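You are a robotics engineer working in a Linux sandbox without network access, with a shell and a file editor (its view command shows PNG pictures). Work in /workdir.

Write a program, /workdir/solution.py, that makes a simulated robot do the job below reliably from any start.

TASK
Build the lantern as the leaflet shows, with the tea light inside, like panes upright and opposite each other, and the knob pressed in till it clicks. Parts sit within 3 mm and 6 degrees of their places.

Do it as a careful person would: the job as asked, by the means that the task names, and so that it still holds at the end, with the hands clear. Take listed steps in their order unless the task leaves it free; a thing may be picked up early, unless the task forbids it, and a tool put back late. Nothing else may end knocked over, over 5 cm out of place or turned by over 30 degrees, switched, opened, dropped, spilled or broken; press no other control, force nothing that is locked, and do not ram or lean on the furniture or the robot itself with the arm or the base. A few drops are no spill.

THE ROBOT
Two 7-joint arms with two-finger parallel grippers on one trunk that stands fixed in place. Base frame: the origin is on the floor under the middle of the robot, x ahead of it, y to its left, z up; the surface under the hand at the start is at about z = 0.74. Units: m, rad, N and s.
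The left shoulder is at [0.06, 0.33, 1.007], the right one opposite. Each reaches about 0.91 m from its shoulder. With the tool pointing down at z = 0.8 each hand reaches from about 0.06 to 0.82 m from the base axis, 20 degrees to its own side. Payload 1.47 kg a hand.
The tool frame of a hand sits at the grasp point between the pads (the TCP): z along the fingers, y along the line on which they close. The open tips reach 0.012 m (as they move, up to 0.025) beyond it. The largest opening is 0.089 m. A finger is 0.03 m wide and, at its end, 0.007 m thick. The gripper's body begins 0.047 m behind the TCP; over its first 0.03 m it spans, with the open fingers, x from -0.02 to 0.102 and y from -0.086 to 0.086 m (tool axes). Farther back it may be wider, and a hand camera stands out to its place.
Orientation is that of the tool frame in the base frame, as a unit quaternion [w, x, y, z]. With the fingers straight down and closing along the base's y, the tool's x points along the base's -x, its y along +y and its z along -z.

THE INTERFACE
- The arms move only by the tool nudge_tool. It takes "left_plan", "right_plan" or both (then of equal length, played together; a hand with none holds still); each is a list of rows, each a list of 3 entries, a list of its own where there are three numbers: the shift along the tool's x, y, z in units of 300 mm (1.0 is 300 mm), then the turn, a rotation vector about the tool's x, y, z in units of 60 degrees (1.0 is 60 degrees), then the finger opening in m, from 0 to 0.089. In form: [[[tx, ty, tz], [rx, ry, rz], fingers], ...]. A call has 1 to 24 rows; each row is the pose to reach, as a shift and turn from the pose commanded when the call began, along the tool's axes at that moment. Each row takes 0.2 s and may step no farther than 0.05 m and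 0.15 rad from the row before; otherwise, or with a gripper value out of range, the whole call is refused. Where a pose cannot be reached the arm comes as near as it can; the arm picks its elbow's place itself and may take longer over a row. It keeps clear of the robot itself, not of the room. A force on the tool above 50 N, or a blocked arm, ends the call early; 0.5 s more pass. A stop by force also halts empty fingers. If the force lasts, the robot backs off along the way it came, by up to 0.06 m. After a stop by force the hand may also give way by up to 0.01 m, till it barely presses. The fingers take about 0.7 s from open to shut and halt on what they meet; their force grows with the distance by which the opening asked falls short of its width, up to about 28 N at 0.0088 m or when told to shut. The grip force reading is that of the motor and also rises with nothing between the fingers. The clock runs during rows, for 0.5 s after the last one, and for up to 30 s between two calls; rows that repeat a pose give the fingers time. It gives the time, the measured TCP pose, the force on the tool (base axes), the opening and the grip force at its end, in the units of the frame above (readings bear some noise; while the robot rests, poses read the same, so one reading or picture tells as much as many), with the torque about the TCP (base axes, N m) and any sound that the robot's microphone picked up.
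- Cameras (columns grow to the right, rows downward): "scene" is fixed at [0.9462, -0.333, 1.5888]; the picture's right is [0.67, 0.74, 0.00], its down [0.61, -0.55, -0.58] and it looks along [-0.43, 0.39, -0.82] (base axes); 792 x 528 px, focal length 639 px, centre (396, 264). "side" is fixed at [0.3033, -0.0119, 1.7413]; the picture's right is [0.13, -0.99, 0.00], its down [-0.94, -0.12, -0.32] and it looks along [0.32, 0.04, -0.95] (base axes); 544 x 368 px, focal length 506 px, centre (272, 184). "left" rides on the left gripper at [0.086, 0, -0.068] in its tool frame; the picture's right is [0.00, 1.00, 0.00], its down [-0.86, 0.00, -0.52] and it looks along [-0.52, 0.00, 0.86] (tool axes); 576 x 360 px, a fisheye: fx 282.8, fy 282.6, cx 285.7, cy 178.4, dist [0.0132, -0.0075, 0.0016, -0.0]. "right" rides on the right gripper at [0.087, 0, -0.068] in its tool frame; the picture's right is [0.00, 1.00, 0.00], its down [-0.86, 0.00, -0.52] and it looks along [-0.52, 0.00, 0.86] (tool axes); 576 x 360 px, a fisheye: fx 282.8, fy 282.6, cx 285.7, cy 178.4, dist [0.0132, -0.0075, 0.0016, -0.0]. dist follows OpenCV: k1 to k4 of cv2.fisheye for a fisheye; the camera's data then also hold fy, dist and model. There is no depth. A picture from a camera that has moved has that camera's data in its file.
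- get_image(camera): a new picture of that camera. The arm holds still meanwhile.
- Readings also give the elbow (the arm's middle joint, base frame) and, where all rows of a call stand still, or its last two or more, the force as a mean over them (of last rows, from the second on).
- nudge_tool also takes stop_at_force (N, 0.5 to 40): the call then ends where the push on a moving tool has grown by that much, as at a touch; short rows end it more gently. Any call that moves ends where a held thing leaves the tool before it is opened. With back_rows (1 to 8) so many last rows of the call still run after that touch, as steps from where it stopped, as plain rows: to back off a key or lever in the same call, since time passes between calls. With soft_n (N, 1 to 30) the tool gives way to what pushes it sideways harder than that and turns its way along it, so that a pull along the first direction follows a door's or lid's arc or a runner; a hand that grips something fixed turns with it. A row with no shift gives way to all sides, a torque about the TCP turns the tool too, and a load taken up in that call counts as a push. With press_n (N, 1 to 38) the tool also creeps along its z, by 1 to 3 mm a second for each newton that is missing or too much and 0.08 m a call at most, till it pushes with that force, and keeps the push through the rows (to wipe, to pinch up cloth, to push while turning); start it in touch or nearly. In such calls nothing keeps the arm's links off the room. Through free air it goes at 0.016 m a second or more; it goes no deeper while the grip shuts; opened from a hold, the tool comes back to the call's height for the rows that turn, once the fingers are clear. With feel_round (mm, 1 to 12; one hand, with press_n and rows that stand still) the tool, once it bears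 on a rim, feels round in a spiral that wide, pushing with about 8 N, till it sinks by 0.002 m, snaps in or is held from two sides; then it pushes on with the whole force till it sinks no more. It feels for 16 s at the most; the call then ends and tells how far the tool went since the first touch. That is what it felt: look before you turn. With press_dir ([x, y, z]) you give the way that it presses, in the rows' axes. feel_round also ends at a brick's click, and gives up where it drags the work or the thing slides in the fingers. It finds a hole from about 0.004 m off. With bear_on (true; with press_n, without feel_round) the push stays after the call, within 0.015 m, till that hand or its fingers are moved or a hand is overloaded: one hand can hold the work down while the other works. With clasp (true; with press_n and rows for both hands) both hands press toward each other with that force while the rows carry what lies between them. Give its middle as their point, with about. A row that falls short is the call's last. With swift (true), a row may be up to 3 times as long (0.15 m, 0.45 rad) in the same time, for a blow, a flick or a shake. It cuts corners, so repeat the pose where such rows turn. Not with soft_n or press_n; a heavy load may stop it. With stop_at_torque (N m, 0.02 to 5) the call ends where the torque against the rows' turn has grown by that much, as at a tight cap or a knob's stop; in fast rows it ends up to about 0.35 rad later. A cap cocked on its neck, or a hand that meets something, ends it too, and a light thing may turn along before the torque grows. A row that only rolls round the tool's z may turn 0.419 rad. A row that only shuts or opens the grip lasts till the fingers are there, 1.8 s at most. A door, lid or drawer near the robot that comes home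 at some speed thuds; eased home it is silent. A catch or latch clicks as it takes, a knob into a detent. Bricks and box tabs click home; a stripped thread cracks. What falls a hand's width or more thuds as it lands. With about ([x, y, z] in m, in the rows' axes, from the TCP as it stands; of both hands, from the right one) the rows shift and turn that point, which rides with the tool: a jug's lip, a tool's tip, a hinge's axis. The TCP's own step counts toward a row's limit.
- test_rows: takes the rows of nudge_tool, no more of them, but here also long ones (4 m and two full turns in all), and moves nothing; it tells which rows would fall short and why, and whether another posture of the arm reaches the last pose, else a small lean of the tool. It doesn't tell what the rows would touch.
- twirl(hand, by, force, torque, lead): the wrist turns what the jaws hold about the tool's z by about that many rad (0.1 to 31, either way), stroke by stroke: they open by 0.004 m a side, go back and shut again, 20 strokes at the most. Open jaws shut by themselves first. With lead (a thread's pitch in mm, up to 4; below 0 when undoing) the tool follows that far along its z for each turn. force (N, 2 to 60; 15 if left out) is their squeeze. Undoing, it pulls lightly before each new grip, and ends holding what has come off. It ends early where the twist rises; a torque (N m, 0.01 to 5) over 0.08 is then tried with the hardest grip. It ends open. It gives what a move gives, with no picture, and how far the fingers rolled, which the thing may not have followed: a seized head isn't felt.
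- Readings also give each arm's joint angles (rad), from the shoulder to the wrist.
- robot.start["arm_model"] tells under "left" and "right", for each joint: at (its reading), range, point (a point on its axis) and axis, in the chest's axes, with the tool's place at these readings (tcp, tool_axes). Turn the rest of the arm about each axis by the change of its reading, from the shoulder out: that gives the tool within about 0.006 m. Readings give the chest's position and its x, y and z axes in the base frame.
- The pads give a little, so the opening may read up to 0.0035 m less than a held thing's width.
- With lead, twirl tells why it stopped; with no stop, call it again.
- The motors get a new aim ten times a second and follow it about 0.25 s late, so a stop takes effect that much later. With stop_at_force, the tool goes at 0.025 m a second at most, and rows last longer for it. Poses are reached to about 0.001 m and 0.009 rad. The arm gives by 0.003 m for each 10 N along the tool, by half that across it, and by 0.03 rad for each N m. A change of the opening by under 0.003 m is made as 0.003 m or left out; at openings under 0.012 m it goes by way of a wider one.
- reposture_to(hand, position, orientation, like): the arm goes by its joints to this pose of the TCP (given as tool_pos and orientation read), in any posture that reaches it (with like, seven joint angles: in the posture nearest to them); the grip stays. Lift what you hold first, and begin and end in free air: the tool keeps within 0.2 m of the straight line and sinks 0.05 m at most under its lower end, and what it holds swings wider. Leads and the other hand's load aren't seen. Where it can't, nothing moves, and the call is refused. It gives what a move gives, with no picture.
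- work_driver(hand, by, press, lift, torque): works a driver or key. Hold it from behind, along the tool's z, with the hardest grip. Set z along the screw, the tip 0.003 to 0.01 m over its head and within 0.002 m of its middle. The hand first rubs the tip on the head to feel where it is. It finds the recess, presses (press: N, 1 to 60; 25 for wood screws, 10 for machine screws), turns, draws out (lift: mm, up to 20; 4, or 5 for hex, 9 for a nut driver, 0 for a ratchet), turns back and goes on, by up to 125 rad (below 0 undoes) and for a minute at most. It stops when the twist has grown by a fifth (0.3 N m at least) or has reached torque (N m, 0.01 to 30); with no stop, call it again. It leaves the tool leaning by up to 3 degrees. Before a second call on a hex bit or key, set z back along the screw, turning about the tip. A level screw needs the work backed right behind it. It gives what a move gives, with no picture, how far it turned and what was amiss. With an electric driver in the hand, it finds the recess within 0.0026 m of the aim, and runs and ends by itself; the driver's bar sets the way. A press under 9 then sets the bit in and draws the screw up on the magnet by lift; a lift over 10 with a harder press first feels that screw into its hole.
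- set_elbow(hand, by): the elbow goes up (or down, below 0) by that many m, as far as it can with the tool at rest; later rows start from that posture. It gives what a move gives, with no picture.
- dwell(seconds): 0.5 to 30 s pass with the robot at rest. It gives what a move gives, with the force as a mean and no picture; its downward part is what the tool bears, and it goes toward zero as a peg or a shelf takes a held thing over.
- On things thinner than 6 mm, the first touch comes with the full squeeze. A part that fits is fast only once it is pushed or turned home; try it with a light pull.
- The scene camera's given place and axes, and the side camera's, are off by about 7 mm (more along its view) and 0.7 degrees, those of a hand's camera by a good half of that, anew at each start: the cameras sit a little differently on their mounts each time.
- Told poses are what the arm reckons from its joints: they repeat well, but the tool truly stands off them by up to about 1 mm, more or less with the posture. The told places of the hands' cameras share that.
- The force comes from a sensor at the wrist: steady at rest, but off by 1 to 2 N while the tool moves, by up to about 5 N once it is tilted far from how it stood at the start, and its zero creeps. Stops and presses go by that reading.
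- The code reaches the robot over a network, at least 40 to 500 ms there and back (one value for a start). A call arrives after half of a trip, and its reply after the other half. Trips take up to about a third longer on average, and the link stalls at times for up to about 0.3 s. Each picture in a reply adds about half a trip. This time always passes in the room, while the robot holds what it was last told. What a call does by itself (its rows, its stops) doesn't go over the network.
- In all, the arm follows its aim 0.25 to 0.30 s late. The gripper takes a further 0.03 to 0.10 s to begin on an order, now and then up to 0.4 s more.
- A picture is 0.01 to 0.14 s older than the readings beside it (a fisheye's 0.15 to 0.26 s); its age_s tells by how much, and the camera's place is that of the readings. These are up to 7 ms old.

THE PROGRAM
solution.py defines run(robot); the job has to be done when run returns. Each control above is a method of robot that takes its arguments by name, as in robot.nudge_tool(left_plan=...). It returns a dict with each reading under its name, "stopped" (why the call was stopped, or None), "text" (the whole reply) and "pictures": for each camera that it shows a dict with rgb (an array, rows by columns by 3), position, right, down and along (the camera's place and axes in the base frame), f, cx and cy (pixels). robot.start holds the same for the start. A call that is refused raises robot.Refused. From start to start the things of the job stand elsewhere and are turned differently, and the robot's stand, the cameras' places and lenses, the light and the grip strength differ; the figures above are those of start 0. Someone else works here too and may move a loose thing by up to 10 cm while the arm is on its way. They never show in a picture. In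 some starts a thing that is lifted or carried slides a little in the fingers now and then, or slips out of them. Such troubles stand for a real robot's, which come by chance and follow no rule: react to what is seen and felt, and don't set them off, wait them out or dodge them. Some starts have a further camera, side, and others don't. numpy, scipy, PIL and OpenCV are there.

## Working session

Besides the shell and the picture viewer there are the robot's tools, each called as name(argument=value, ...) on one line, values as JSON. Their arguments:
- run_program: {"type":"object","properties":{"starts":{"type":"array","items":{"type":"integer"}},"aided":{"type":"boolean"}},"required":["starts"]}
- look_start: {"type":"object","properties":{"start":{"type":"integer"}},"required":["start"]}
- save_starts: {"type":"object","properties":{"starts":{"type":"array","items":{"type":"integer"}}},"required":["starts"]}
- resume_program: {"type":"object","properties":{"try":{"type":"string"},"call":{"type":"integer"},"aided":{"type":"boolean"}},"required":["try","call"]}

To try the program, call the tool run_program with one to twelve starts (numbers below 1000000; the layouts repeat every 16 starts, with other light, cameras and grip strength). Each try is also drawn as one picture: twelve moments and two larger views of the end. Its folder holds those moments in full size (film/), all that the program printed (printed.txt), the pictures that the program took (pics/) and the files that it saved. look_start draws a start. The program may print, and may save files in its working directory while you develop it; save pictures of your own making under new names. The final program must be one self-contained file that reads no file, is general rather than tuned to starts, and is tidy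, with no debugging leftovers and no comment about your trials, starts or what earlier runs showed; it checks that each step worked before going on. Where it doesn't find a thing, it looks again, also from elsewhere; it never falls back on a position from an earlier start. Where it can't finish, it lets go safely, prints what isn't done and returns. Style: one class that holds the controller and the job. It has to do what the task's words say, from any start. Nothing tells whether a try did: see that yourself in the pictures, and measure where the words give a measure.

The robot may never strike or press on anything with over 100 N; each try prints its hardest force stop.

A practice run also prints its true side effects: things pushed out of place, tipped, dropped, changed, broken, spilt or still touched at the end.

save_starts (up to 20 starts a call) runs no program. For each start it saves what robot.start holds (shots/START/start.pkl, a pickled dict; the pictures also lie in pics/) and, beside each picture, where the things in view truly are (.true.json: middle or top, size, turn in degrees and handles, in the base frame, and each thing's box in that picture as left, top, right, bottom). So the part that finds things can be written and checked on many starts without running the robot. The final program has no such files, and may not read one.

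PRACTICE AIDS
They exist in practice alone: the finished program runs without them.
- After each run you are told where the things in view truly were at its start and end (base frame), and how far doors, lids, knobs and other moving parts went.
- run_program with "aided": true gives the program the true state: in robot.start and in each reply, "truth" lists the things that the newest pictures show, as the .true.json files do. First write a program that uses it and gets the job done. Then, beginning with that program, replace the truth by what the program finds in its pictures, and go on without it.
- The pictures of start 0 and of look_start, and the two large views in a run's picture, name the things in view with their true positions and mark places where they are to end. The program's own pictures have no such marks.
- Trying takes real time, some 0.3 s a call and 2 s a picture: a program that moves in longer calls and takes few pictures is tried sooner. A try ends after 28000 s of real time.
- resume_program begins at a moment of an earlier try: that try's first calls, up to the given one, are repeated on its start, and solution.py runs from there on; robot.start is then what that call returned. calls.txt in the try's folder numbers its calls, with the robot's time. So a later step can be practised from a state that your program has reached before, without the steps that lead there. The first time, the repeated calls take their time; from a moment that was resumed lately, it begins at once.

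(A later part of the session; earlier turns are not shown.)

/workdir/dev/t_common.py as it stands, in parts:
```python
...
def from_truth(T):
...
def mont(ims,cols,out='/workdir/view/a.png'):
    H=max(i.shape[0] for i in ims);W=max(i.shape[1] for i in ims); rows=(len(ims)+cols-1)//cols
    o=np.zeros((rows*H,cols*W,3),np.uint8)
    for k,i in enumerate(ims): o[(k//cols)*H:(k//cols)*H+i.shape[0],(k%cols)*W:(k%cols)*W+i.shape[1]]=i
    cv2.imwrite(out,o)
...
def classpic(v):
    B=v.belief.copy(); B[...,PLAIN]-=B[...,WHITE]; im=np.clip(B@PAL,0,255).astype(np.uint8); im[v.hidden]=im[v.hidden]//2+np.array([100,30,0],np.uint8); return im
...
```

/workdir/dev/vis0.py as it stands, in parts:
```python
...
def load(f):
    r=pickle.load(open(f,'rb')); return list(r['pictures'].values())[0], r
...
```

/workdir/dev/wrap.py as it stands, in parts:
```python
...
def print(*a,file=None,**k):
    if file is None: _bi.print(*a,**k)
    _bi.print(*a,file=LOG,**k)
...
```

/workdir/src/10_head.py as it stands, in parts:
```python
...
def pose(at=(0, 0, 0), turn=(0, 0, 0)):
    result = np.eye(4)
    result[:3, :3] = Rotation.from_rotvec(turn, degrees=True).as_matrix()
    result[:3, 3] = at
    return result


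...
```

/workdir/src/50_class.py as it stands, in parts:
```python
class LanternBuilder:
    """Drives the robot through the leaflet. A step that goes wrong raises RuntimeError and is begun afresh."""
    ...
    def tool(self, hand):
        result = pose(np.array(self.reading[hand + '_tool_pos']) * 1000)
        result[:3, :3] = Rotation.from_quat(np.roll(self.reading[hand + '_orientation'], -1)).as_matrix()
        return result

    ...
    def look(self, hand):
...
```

```bash
cd /workdir; cat build.sh dev/wrap.py dev/exp_survey.py dev/t_common.py dev/t4.py dev/pm2.py; ls runs runs/008_start3; cut -c1-220 runs/008_start3/log.txt | head -90
```

```text
#!/bin/bash
# build.sh [experiment.py] : dev build with logging; build.sh final : clean build
cd /workdir
if [ "$1" = final ]; then cat src/[0-9]*.py > solution.py; else cat src/[0-9]*.py $1 dev/wrap.py > solution.py; fi
python -c "import ast;ast.parse(open('solution.py').read())"

# ---------------- dev wrapper
import pickle as _pk, time as _tm, builtins as _bi, traceback as _tb
LOG=open('log.txt','w',buffering=1)
np.set_printoptions(precision=2,suppress=True,linewidth=220)
class _Rec:
    def __init__(s,r): s._r=r; s.start=r.start; s.Refused=r.Refused; s.n=0; s.f=open('calls.pkl','wb'); s.t=r.start['t']; s._dump(('start',{},r.start))
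    def _dump(s,x): _pk.dump(x,s.f); s.f.flush()
    def __getattr__(s,name):
        fn=getattr(s._r,name)
        def call(**kw):
            s.n+=1
            try: r=fn(**kw)
            except s.Refused as e:
                s._dump((name,kw,str(e))); print(f'#{s.n} {name} REFUSED {e}',file=LOG); raise
            s._dump((name,kw,r)); s.t=r.get('t',s.t)
            h=kw.get('hand') or kw.get('camera') or ('left' if 'left_plan' in kw else 'right')
            if name=='get_image': print(f'#{s.n} pic {h}',file=LOG)
            else:
                ex=[l for l in r['text'].split('\n') if not l.startswith(('left_','right_','t:','chest','stopped'))]
                print(f"#{s.n} t={s.t} {name} {h} n={len(kw.get(h+'_plan',[]))} {({k:v for k,v in kw.items() if k not in('left_plan','right_plan','hand','position','orientation','like')})} p={np.array(r[h+'_tool_pos'])*1000} w={r[h+'_width']*1000:.1f} F={r[h+'_wrist_force']} {str(r['stopped'])[:90] if r['stopped'] else ''} {ex if ex else ''}",file=LOG)
            return r
        return call
_fit=fit
def fit(group,scenery,views,spread,*a,**k):
    p=group[0].pose.copy(); q=_fit(group,scenery,views,spread,*a,**k); d=group[0].pose
    if spread[0]>2e-3: print(f"      fit {group[0].kind}{'+' if len(group)>1 else ''} v={len(views)} q={q:.2f} at {d[:3,3]} moved {(d-p)[:3,3]} turned {turn_of(d@inv(p))}",file=LOG)
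    return q
def print(*a,file=None,**k):
    if file is None: _bi.print(*a,**k)
    _bi.print(*a,file=LOG,**k)
def _trace(name):
    f=getattr(LanternBuilder,name,None)
    if f is None: return
    def g(self,*a,**k):
        t=_tm.process_time(); print(f"> {name} {[getattr(x,'kind',x) for x in a if isinstance(x,(str,Record)) and not hasattr(x,'tool')]}",file=LOG)
        r=f(self,*a,**k)
        print(f"< {name} {_tm.process_time()-t:.1f}s {r if isinstance(r,(float,bool,np.floating)) else ''}",file=LOG); return r
    setattr(LanternBuilder,name,g)
for _n in 'take put plan survey calibrate take_stock press_knob hand_over'.split(): _trace(_n)
_run=run
def run(robot):
    t=_tm.time(); r=_Rec(robot); _run(r); print('real',round(_tm.time()-t),'cpu',round(_tm.process_time()))

def run(robot):
    b=LanternBuilder(robot)
    for hand in HANDS:
        goal=b.resting_pose(hand); b.reposture(hand,goal,solve(b.arms[hand],goal[None])[0])
    views=b.overview('left',[(600,450),(600,250),(600,50)])+b.overview('right',[(600,300),(600,100)])
    try: b.calibrate(views)
    except RuntimeError as e: print('CAL FAIL',e)
    b.take_stock(views)
    print([(t.kind,t.pose[:3,3].round().tolist()) for t in b.things],file=LOG)
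    print({k:b.missing(k) for k in KINDS if b.missing(k)})
    b.park('right')
    for t in [t for t in b.things if t.kind=='post'][:2]:
        V=b.inspect('left',t); print(round(b.measure(t,V),2),groove_turn(t,b.things,V),round(turn_of(t.pose)[2]),t.pose[:3,3].round())
import sys,pickle,glob,time,os
import numpy as np, cv2
np.set_printoptions(precision=2,suppress=True,linewidth=220)
def loadsrc(g,upto='99'):
    exec(compile(''.join(open(f).read() for f in sorted(glob.glob('/workdir/src/[0-9]*.py')) if os.path.basename(f)[:2]<=upto),'core','exec'),g)
loadsrc(globals(),os.environ.get('UPTO','99'))
NAMES={'lantern base':'base','grooved post':'post','battery tea light':'tea light','red star pane':'red pane','green tree pane':'green pane','top frame':'frame','lantern roof':'roof','brass knob':'knob','frame rest':'frame rest','post block':'post block','pane block':'pane block'}
def from_truth(T):
    out=[]
    for t in T:
        k=NAMES.get(t['name'])
        if not k: continue
        f=SHAPES[k]; c=np.array(t['centre'])*1000
        P=yawed(t['yaw'],c)
        if k=='knob': P=P@pose(turn=(0,t['tilt'],0))
        P=P@pose(-f.middle)
        if any(o.kind==k and norm(o.pose[:3,3]-P[:3,3])<8 for o in out): continue
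        out.append(Record(kind=k,shape=f,pose=P,t=t))
    return out
def rawview(f,h=None):
    r=pickle.load(open(f,'rb')); h,pic=list(r['pictures'].items())[0]
    told=np.eye(4); told[:3,:3]=Rotation.from_matrix(np.column_stack([pic['right'],pic['down'],pic['along']])).as_matrix(); told[:3,3]=np.array(pic['position'])*1000
    fx=os.path.dirname(f)+f'/fix_{h}.npy'; x=np.load(fx) if os.path.exists(fx) else np.zeros(6)
    return Record(told=told,pose=told@pose(x[:3]*1000,np.degrees(x[3:])),focal=np.array([pic['f'],pic['fy']]),centre=np.array([pic['cx'],pic['cy']]),lens=np.r_[np.array(pic['dist'])[::-1],1],rgb=pic['rgb'],r=r,hand=h)
def overlay(v,things,sc=3,crop=None,rgb=None):
    im=(255*((v.rgb if rgb is None else rgb)[:,:,::-1]/255.)**0.7).astype(np.uint8); im=cv2.resize(im,None,fx=sc,fy=sc,interpolation=cv2.INTER_CUBIC)
    for t in things:
        P=moved(t.pose,t.shape.edges[:,:3]); d=P-v.pose[:3,3]; dep,_=cast(things,v.pose[:3,3],unit(d))
        for u in project(v,P[dep>norm(d,axis=1)-0.5]):
            if abs(u).max()<2000: cv2.circle(im,tuple(np.round((u+0.5)*sc-0.5).astype(int).tolist()),1,(255,255,0),-1)
    if crop is not None:
        c=(project(v,np.array(crop[0],float))*sc).astype(int); r=crop[1]
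        im=cv2.getRectSubPix(im,(2*r,2*r),tuple(map(float,c)))
    return im
def mont(ims,cols,out='/workdir/view/a.png'):
    H=max(i.shape[0] for i in ims);W=max(i.shape[1] for i in ims); rows=(len(ims)+cols-1)//cols
    o=np.zeros((rows*H,cols*W,3),np.uint8)
    for k,i in enumerate(ims): o[(k//cols)*H:(k//cols)*H+i.shape[0],(k%cols)*W:(k%cols)*W+i.shape[1]]=i
    cv2.imwrite(out,o)
def fullview(f,nofix=False):
    v=rawview(f); st=v.r['state']; h=v.hand
    if nofix: v.pose=v.told.copy()
    q=st[h+'_orientation']; tool=pose(np.array(st[h+'_tool_pos'])*1000); tool[:3,:3]=Rotation.from_quat(q,scalar_first=True).as_matrix()
    v.tool=tool; v.rig=gripper(tool,st[h+'_width']*1000,False); read_colours(v,v.rgb); return v
PAL=np.array([(80,200,255),(20,60,140),(0,0,255),(0,200,0),(255,255,255),(0,255,255),(90,90,90),(120,0,120)],float)
def classpic(v):
    B=v.belief.copy(); B[...,PLAIN]-=B[...,WHITE]; im=np.clip(B@PAL,0,255).astype(np.uint8); im[v.hidden]=im[v.hidden]//2+np.array([100,30,0],np.uint8); return im
def alltruth(d):
    T0=pickle.load(open(d+'truth.pkl','rb'))
    for f in glob.glob(d+'s[lr]*.pkl')+glob.glob(d+'c[lr]*.pkl'): T0+=pickle.load(open(f,'rb')).get('truth',[])
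    return from_truth(T0)
from t_common import *
def att(turn,h,span,step): return [(yawed(a)@pose(turn=turn),h) for a in np.arange(0,span,step)]
REST={'frame':att((0,0,0),754,90,5),'base':att((0,0,0),740,90,5),'post':att((0,0,0),756,90,15),'red pane':att((0,0,0),745,180,4),'green pane':att((0,0,0),745,180,4),
'roof':att((0,0,0),746,90,8),'tea light':att((0,0,0),740,1,1),'knob':att((0,79,0),745.4,360,15),'post block':att((0,0,0),740,180,3),'pane block':att((0,0,0),740,180,4)}
CNT={'post':4,'red pane':2,'green pane':2}
for s in map(int,sys.argv[1:]):
    d=f'runs/006_start{s}/'; T=alltruth(d); t0=time.time()
    S=[fullview(f,True) for f in sorted(glob.glob(d+'s[lr]*.pkl'))]
    sp=carve(S,(350,-250,754),(800,350,755))
    c=best_poses(SHAPES['base'],propose(sp,SHAPES['base'],REST['base']),S,3,(3,3,0,0,0,3)); c=[(outline_scores(SHAPES['base'],p[None],S)[0],p) for p in c]; b=[t for t in T if t.kind=='base'][0]
    print('==',s,'base cands',[(round(float(x),2),(p[:2,3]-b.pose[:2,3]).round().tolist()) for x,p in c])
    base=Record(kind='base',shape=SHAPES['base'],pose=min(c,key=lambda e:norm(e[1][:3,3]-b.pose[:3,3]))[1]); C=[]
    for h in HANDS:
        V=[fullview(f,True) for f in sorted(glob.glob(d+f'c{h}?.pkl'))]; m=np.eye(4); C+=V
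        q=fit([base],[],V,(8,8,1.5,0.1,0.1,4),(14,9,5,3,2,2),mount=m)
        print(h,round(q,2),m[:3,3],turn_of(m),np.load(d+f'fix_{h}.npy')[:3]*1000,base.pose[:3,3]-b.pose[:3,3],[round(float(fit([Record(**vars(base))],[],[v],[1e-3]*6,(2,))),2) for v in V])
        np.save(d+f'fix_{h}.npy',np.r_[m[:3,3]/1000,np.radians(turn_of(m))])
        for v in S:
            if v.hand==h: v.pose=v.told@m
    t1=time.time(); V=S+C[::3]; sp=carve(V,(350,-500,742),(860,650,872)); t2=time.time(); found=[]
    for k in REST:
        out=[]
        for p in best_poses(SHAPES[k],propose(sp,SHAPES[k],REST[k]),V,CNT.get(k,1)+2,(2,2,0,0,0,6 if k in('post','knob') else 2)):
            sc=outline_scores(SHAPES[k],p[None],V)[0]
            t=Record(kind=k,shape=SHAPES[k],pose=p); VV=[v for v in V if norm(v.pose[:3,3]-p[:3,3])<600]
            q=fit([t],found,VV,(4,4,1,1,1,6),(4,2.5,2)); f=filling(t,found,VV); mid=moved(t.pose,t.shape.middle)
            o=min([o for o in T if o.kind==k] or [t],key=lambda o:norm(moved(o.pose,o.shape.middle)-mid)); e=mid-moved(o.pose,o.shape.middle)
            ok=norm(e)<8
            out.append(f'{"*" if ok else ""}{sc:.2f}/{q:.2f}/{f:.2f}'+(f' {e.round(1)} {(turn_of(t.pose@inv(o.pose))[2]+45)%90-45:.0f}' if ok else ''))
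            if ok: found.append(t)
        print('  ',k,' | '.join(out))
    print('time',round(t1-t0,1),round(t2-t1,1),round(time.time()-t2,1))
import sys,cv2,numpy as np,pickle
# pm2.py out scale cols paths(without .pkl)...
out,sc,cols=sys.argv[1],float(sys.argv[2]),int(sys.argv[3])
ims=[]
for f in sys.argv[4:]:
    n,_,c=f.partition(':')
    i=list(pickle.load(open(f'{n}.pkl','rb'))['pictures'].values())[0]['rgb'][:,:,::-1]
    if c:
        x0,y0,x1,y1=map(int,c.split(',')); i=i[y0:y1,x0:x1]
        i=(255*(i/255.)**0.7).astype(np.uint8)
    i=cv2.resize(i,None,fx=sc,fy=sc,interpolation=cv2.INTER_CUBIC if sc>1 else cv2.INTER_AREA)
    cv2.putText(i,n[-14:],(4,14),0,0.5,(255,255,0),1); ims.append(i)
H=max(i.shape[0] for i in ims);W=max(i.shape[1] for i in ims)
rows=(len(ims)+cols-1)//cols
o=np.zeros((rows*H,cols*W,3),np.uint8)
for k,i in enumerate(ims): o[(k//cols)*H:(k//cols)*H+i.shape[0],(k%cols)*W:(k%cols)*W+i.shape[1]]=i
cv2.imwrite(out,o)
runs:
002_start0
003_start0
004_start0
005_start1
006_start16
006_start17
006_start18
006_start19
006_start20
006_start21
006_start22
006_start23
007_start2
008_start3

runs/008_start3:
calls.pkl
calls.txt
film
film.png
log.txt
pics
printed.txt
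solution.py
#1 t=4.3 reposture_to left n=0 {} p=[ 369.7  540.1 1059.8] w=88.9 F=[0.1, -0.3, 0.1]  
#2 t=5.6 nudge_tool left n=2 {} p=[ 370.   539.8 1059.9] w=88.9 F=[0.0, -0.2, 0.0]  ["left joints allow a turn about the tool's z of: [4.712, -2.793]"]
#3 t=10.2 reposture_to right n=0 {} p=[ 369.9 -539.8 1060.6] w=88.9 F=[0.0, 0.2, -0.1]  
#4 t=11.4 nudge_tool right n=2 {} p=[ 370.1 -539.9 1059.3] w=88.9 F=[0.1, 0.2, -0.1]  ["right joints allow a turn about the tool's z of: [2.793, -4.712]"]
#5 t=15.4 nudge_tool left n=15 {} p=[ 617.3  455.5 1046.3] w=88.9 F=[0.1, 0.4, 0.1]  ["left joints allow a turn about the tool's z of: [3.316, -2.793]"]
#6 pic left
#7 t=21.8 nudge_tool left n=24 {} p=[ 446.   584.4 1082.4] w=88.9 F=[0.3, 0.2, -0.1]  ["left joints allow a turn about the tool's z of: [4.712, -1.396]"]
#8 t=23.3 nudge_tool left n=3 {} p=[ 436.2  587.8 1085. ] w=88.9 F=[0.3, 0.4, 0.0]  ["left joints allow a turn about the tool's z of: [4.712, -1.396]"]
#9 pic left
#10 t=28.1 nudge_tool left n=16 {} p=[ 586.1  330.6 1036.6] w=88.9 F=[-0.1, 0.7, 0.3]  ["left joints allow a turn about the tool's z of: [4.887, -1.222]"]
#11 pic left
#12 t=34.5 nudge_tool left n=24 {} p=[ 643.   252.9 1040.1] w=88.9 F=[0.2, 0.5, 0.2]  ["left joints allow a turn about the tool's z of: [3.665, -2.793]"]
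#13 t=38.4 nudge_tool left n=15 {} p=[ 662.5  197.6 1036.6] w=88.9 F=[0.0, 0.6, 0.1]  ["left joints allow a turn about the tool's z of: [2.967, -3.491]"]
#14 pic left
#15 t=42.0 nudge_tool left n=10 {} p=[ 614.1   38.2 1046.5] w=88.9 F=[0.1, 0.4, 0.2]  ["left joints allow a turn about the tool's z of: [3.316, -3.316]"]
#16 pic left
#17 t=48.4 nudge_tool left n=24 {} p=[ 637.9  254.1 1080.9] w=88.9 F=[0.3, 0.9, 0.0]  ["left joints allow a turn about the tool's z of: [4.887, -1.745]"]
#18 t=49.9 nudge_tool left n=3 {} p=[ 636.7  260.4 1086.3] w=88.9 F=[-0.2, 0.5, 0.1]  ["left joints allow a turn about the tool's z of: [4.887, -1.571]"]
#19 pic left
#20 t=55.2 nudge_tool left n=19 {} p=[ 370.   540.4 1060.2] w=88.9 F=[0.1, 0.5, 0.4]  ["left joints allow a turn about the tool's z of: [3.665, -2.793]"]
#21 t=59.8 nudge_tool right n=18 {} p=[ 619.  -300.3 1045.4] w=88.9 F=[-0.3, -0.3, -0.2]  ["right joints allow a turn about the tool's z of: [2.967, -3.142]"]
#22 pic right
#23 t=66.2 nudge_tool right n=24 {} p=[ 498.2 -481.1 1083.3] w=88.9 F=[-0.4, -0.4, -0.2]  ["right joints allow a turn about the tool's z of: [1.396, -4.538]"]
#24 t=67.7 nudge_tool right n=3 {} p=[ 493.3 -485.4 1085.7] w=88.9 F=[-0.4, -0.4, -0.4]  ["right joints allow a turn about the tool's z of: [1.396, -4.538]"]
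#25 pic right
#26 t=72.8 nudge_tool right n=18 {} p=[ 613.4 -179.7 1036.1] w=88.9 F=[0.0, -0.3, -0.3]  ["right joints allow a turn about the tool's z of: [1.396, -5.236]"]
#27 pic right
#28 t=79.2 nudge_tool right n=24 {} p=[ 625.   -94.2 1036.4] w=88.9 F=[0.0, -0.3, -0.5]  ["right joints allow a turn about the tool's z of: [2.793, -3.665]"]
#29 t=84.1 nudge_tool right n=20 {} p=[ 614.   -18.7 1036.3] w=88.9 F=[-0.1, -0.2, -0.5]  ["right joints allow a turn about the tool's z of: [3.84, -2.443]"]
#30 pic right
> calibrate []
CAL FAIL the base is not to be seen
> take_stock []
      fit frame v=6 q=0.37 at [456.44 461.42 752.96] moved [-1.22  1.78 -0.03] turned [-0.59  0.3  -0.02]
      fit frame v=6 q=0.43 at [470.23 456.03 751.38] moved [ 2.73  2.97 -2.07] turned [-0.25  0.25 -0.24]
      fit base v=6 q=0.85 at [458.93 457.47 736.08] moved [-6.05  1.99 -3.19] turned [-0.43 -0.62  0.03]
      fit post v=6 q=0.50 at [715.52 360.87 757.06] moved [ 1.35 -0.05  1.76] turned [  0.3   -0.02 -39.49]
      fit post v=6 q=0.47 at [686.3  412.48 753.99] moved [-0.71  2.77 -1.03] turned [  0.56  -0.1  -12.91]
      fit post v=6 q=0.45 at [622.44 503.51 755.97] moved [-0.3   0.36 -0.1 ] turned [ 0.39 -0.15 -1.57]
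      fit post v=6 q=0.53 at [660.11 458.68 754.63] moved [2.04 3.08 0.11] turned [ 0.8  -0.97  2.89]
      fit red pane v=6 q=0.29 at [702.53   0.01 742.55] moved [-1.68  0.6  -1.8 ] turned [-0.24  1.31  0.7 ]
      fit red pane v=5 q=0.38 at [685.76 -50.68 746.81] moved [ 2.4  -1.56  0.84] turned [-1.6  -1.92  2.77]
      fit red pane v=6 q=0.31 at [703.06   7.77 748.05] moved [-1.38  0.88  2.78] turned [-0.55  0.73  1.78]
      fit red pane v=6 q=0.22 at [691.91  -9.4  744.4 ] moved [ 3.57 -3.65 -0.12] turned [-1.88 -0.63 -2.3 ]
      fit green pane v=5 q=0.37 at [ 652.38 -133.7   747.8 ] moved [-1.14 -1.52  2.82] turned [ 0.33  0.85 -3.41]
      fit green pane v=5 q=0.30 at [670.02 -93.4  745.23] moved [ 0.07  0.25 -0.17] turned [-0.74 -0.37 -1.58]
      fit green pane v=5 q=0.32 at [ 655.33 -101.05  746.16] moved [0.08 1.28 0.04] turned [-2.27 -0.5  -0.09]
      fit green pane v=5 q=0.27 at [ 639.09 -126.57  745.08] moved [-0.69 -2.99 -0.09] turned [-2.08 -0.91  1.34]
      fit roof v=6 q=0.48 at [468.4 136.7 743.4] moved [ 3.76 -3.62 -1.41] turned [-0.17 -0.31  6.42]
      fit tea light v=6 q=0.35 at [588.24 175.37 737.31] moved [ 0.08 -0.11 -1.88] turned [0.08 0.04 6.87]
      fit post block v=5 q=0.15 at [409.61 -42.14 742.62] moved [ 0.11 -4.2   3.07] turned [ 0.73 -1.33  0.92]
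      fit post block v=5 q=0.15 at [404.38 -21.18 739.9 ] moved [4.39 0.31 0.28] turned [ 0.02 -0.25 -0.37]
      fit post block v=5 q=0.10 at [418.46 -70.21 740.18] moved [0.08 1.83 0.1 ] turned [ 0.02 -0.09  0.45]
      fit pane block v=5 q=0.18 at [433.03 -57.2  739.45] moved [-1.62  0.81 -0.02] turned [ 0.12 -0.3  -2.14]
      fit pane block v=5 q=0.21 at [442.74 -50.45 739.78] moved [ 4.53 -5.21  0.04] turned [ 0.05 -0.36  4.27]
      fit pane block v=5 q=0.11 at [431.61 -39.21 739.59] moved [ 1.76 -2.74  0.26] turned [-0.04 -0.11  1.72]
< take_stock 7.0s 
[('frame', [470.0, 456.0, 751.0]), ('base', [459.0, 457.0, 736.0]), ('post', [716.0, 361.0, 757.0]), ('post', [686.0, 412.0, 754.0]), ('post', [622.0, 504.0, 756.0]), ('post', [660.0, 459.0, 755.0]), ('roof', [468.0, 137
{'red pane': 2, 'green pane': 2, 'tea light': 1, 'knob': 1, 'post block': 1, 'pane block': 1}
#31 t=97.5 nudge_tool right n=24 {} p=[ 465.7 -477.4 1069.8] w=88.9 F=[-0.3, -0.1, -0.4]  ["right joints allow a turn about the tool's z of: [2.793, -3.316]"]
#32 t=100.0 nudge_tool right n=8 {} p=[ 370.4 -540.5 1060.8] w=88.9 F=[-0.1, 0.0, -0.3]  ["right joints allow a turn about the tool's z of: [3.84, -3.665]"]
#33 t=105.3 nudge_tool left n=21 {} p=[708.4 360.1 913.8] w=88.9 F=[-0.1, 0.4, 0.0]  ["left joints allow a turn about the tool's z of: [3.316, -3.316]"]
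#34 pic left
#35 t=111.7 nudge_tool left n=24 {} p=[710.9 343.8 911.5] w=88.9 F=[0.7, 1.0, 0.1]  ["left joints allow a turn about the tool's z of: [1.92, -4.887]"]
#36 t=113.6 nudge_tool left n=5 {} p=[711.4 341.4 912.8] w=88.9 F=[0.3, 0.5, 0.1]  ["left joints allow a turn about the tool's z of: [1.745, -5.061]"]
#37 pic left
      fit post v=2 q=0.13 at [716.2  363.32 757.11] moved [0.68 2.44 0.05] turned [-0.65  0.09 -1.94]
0.13 (np.int64(270), np.float64(0.020070314407348633)) 25 [716. 363. 757.]
#38 t=120.1 nudge_tool left n=24 {} p=[680.1 413.3 911.5] w=88.9 F=[-0.3, 0.5, 0.3]  ["left joints allow a turn about the tool's z of: [3.316, -3.316]"]
#39 pic left
#40 t=126.7 nudge_tool left n=24 {} p=[682.3 431.5 909.5] w=88.9 F=[0.3, 0.3, 0.1]  ["left joints allow a turn about the tool's z of: [4.887, -1.745]"]
#41 t=127.9 nudge_tool left n=2 {} p=[682.2 431.4 910. ] w=88.9 F=[0.2, 0.6, -0.1]  ["left joints allow a turn about the tool's z of: [4.887, -1.745]"]
#42 pic left
      fit post v=2 q=0.57 at [683.13 411.36 751.14] moved [-3.17 -1.13 -2.85] turned [0.21 0.01 0.3 ]
0.57 (np.int64(90), np.float64(0.2724146842956543)) 32 [683. 411. 751.]
real 100 cpu 11
```

```bash
cd /workdir; cat > dev/replay.py <<'EOF'
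from t_common import *
def calls(d):
    out=[]
    with open(d+'/calls.pkl','rb') as f:
        while True:
            try: out.append(pickle.load(f))
            except EOFError: return out
class Fake:
    Refused=ValueError
    def __init__(s,start): s.start=start
    def get_image(s,camera): return s.pic
def views_of(d,mount=None,only=None):
    C=calls(d); fk=Fake(C[0][2]); b=LanternBuilder(fk); V={}
    if mount: b.mount=mount
    for n,(name,kw,r) in enumerate(C):
        if isinstance(r,str): continue
        if name=='get_image':
            if only is not None and n not in only: continue
            fk.pic=r; v=b.look(kw['camera']); v.rgb=r['pictures'][kw['camera']]['rgb']; v.n=n; v.truth=r.get('truth'); v.tool=b.tool(kw['camera']); V[n]=v
        elif 'left_tool_pos' in r: b.reading=r
    return b,V
def truth_of(s):
    import json
    T=[]
    for f in glob.glob(f'/workdir/shots/{s%16}/pics/*.true.json'):
        j=json.load(open(f)); T+= j if isinstance(j,list) else j.get('things',j.get('truth'))
    return from_truth(T)
EOF
cat > dev/t6.py <<'EOF'
from replay import *
b,V=views_of('runs/008_start3')
S=list(V.values())[:10]
mont([np.hstack([v.rgb[:,:,::-1],classpic(v)])[::1,::1] for v in S[2:]],2)
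im=cv2.imread('view/a.png'); cv2.imwrite('view/a.png',cv2.resize(im,None,fx=0.8,fy=0.8,interpolation=cv2.INTER_AREA))
print([(t.kind,t.pose[:3,3].round()) for t in truth_of(3)])
EOF
PYTHONPATH=dev python dev/t6.py; ls shots/3/pics
```

```text
000_left.json
000_left.png
000_left.true.json
000_right.json
000_right.png
000_right.true.json
000_scene.json
000_scene.png
000_scene.true.json
000_side.json
000_side.png
000_side.true.jsonTraceback (most recent call last):
  File "/workdir/dev/t6.py", line 1, in <module>
    from replay import *
  File "/workdir/dev/replay.py", line 1, in <module>
    from t_common import *
  File "/workdir/dev/t_common.py", line 2, in <module>
    import numpy as np, cv2
ModuleNotFoundError: No module named 'cv2'
```

View /workdir/view/a.png

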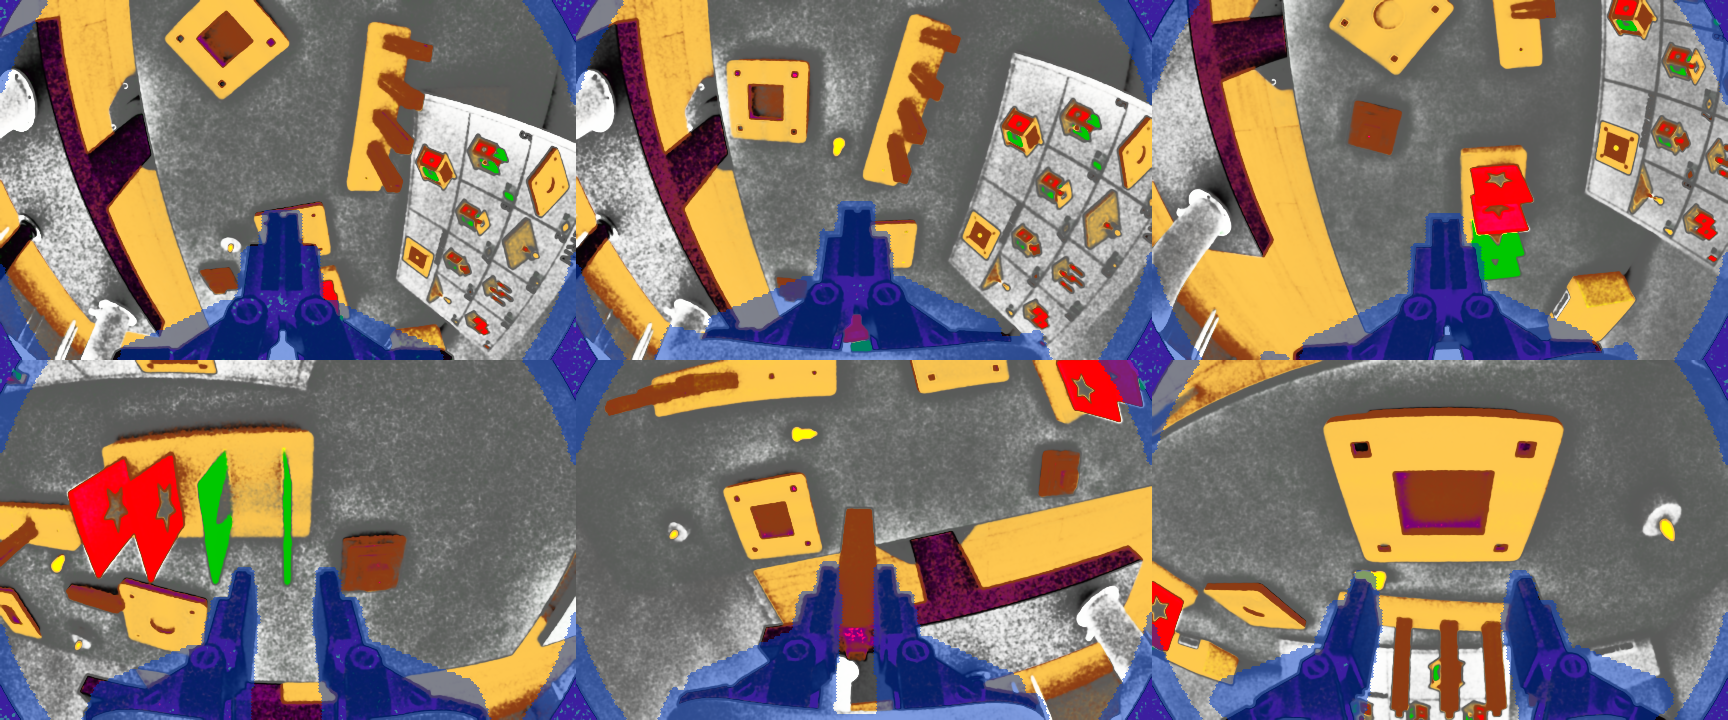

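```bash
cd /workdir; python dev/t6.py
```

```text
[('base', array([479., -47., 740.])), ('post', array([629., 499., 756.])), ('post', array([655., 454., 756.])), ('post', array([681., 409., 756.])), ('post', array([707., 364., 756.])), ('tea light', array([588., 170., 740.])), ('red pane', array([702.,   6., 745.])), ('green pane', array([664., -86., 745.])), ('red pane', array([683., -40., 745.])), ('green pane', array([ 645., -132.,  745.])), ('frame', array([460., 453., 754.])), ('roof', array([460., 137., 746.])), ('knob', array([538., 280., 745.])), ('pane block', array([674., -62., 740.])), ('frame rest', array([460., 453., 740.]))]
```

View /workdir/view/a.png

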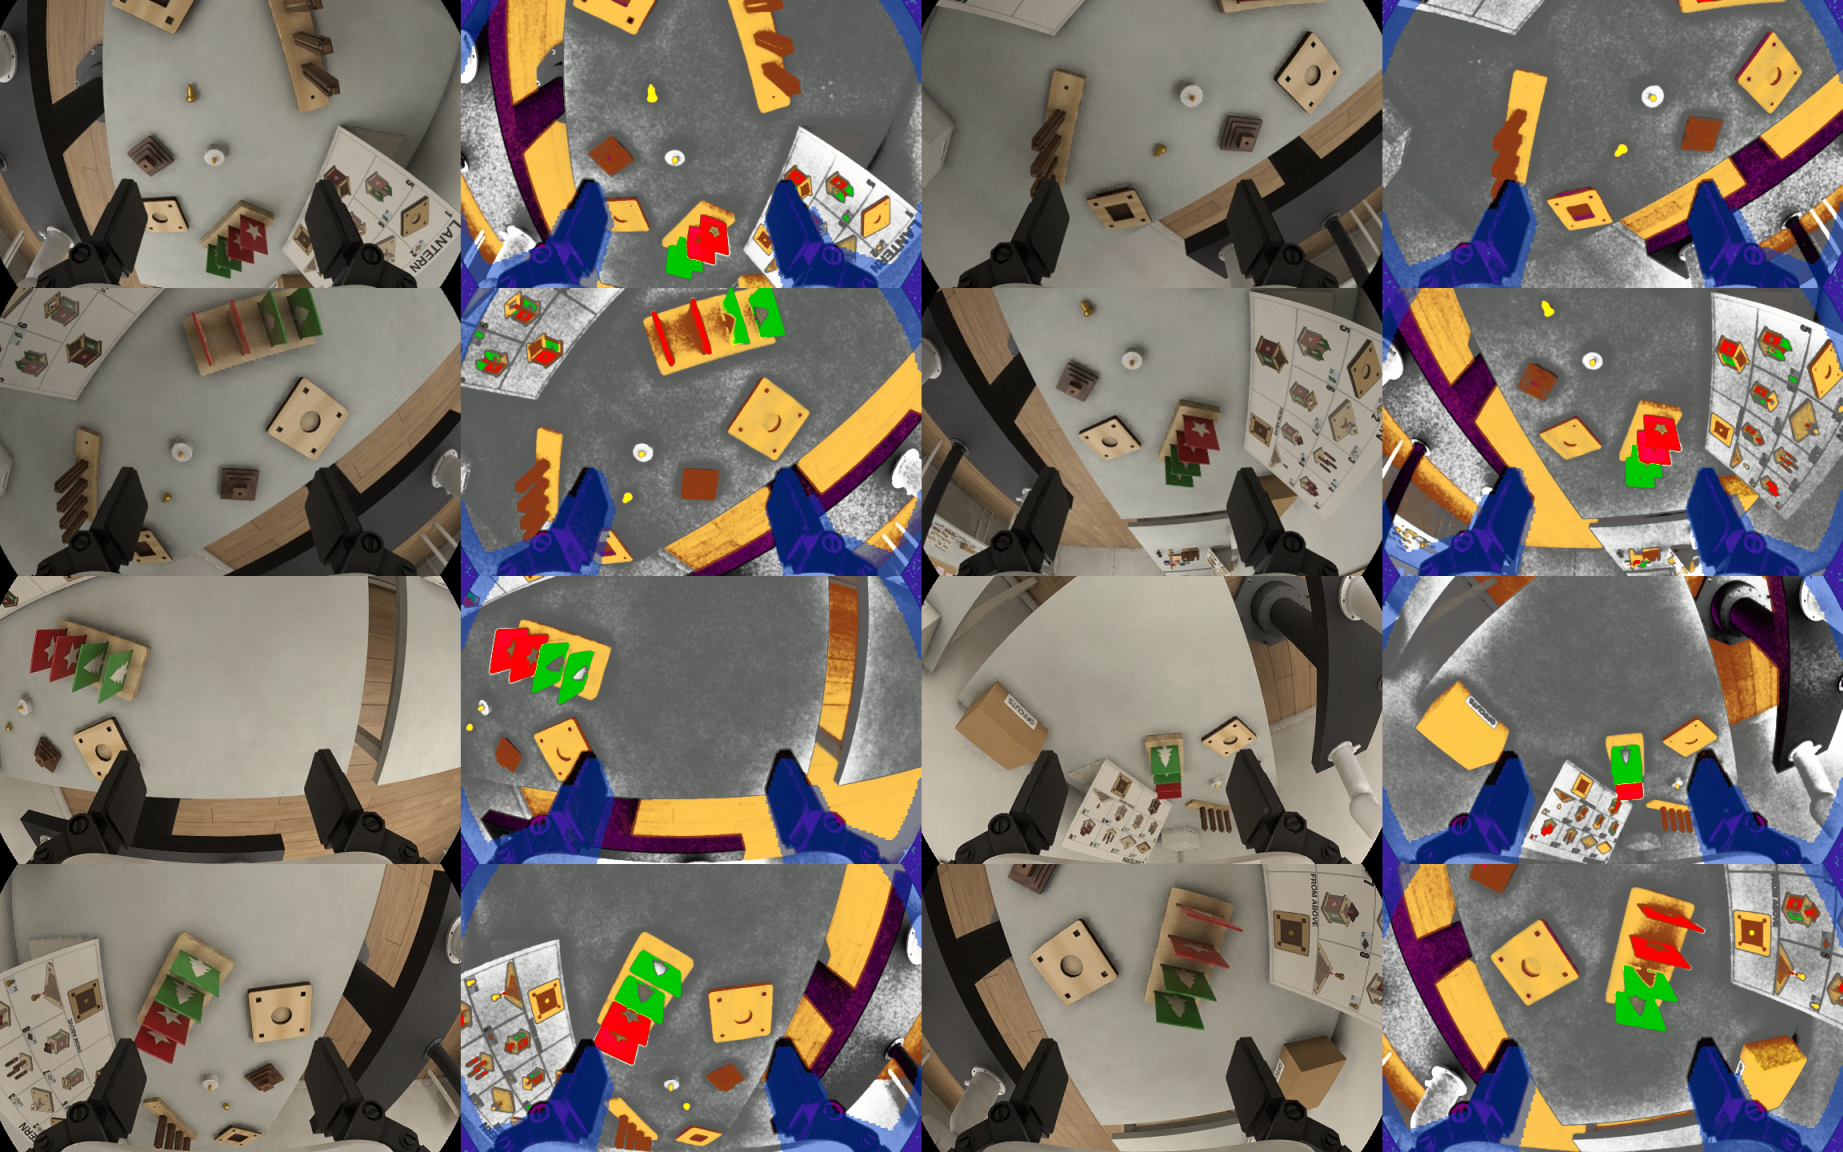

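```bash
cd /workdir; cat > dev/t6.py <<'EOF'
from replay import *
b,V=views_of('runs/008_start3',only=(34,37,39,42))
T=truth_of(3)
mont([cv2.resize((255*(v.rgb[:,:,::-1]/255.)**0.7).astype(np.uint8),None,fx=1.6,fy=1.6,interpolation=cv2.INTER_CUBIC) for v in V.values()],2)
print([(t.kind,round(t.t['yaw'])) for t in T if t.kind=='post'])
EOF
python dev/t6.py
```

```text
[('post', 120), ('post', -150), ('post', 120), ('post', -150)]
```

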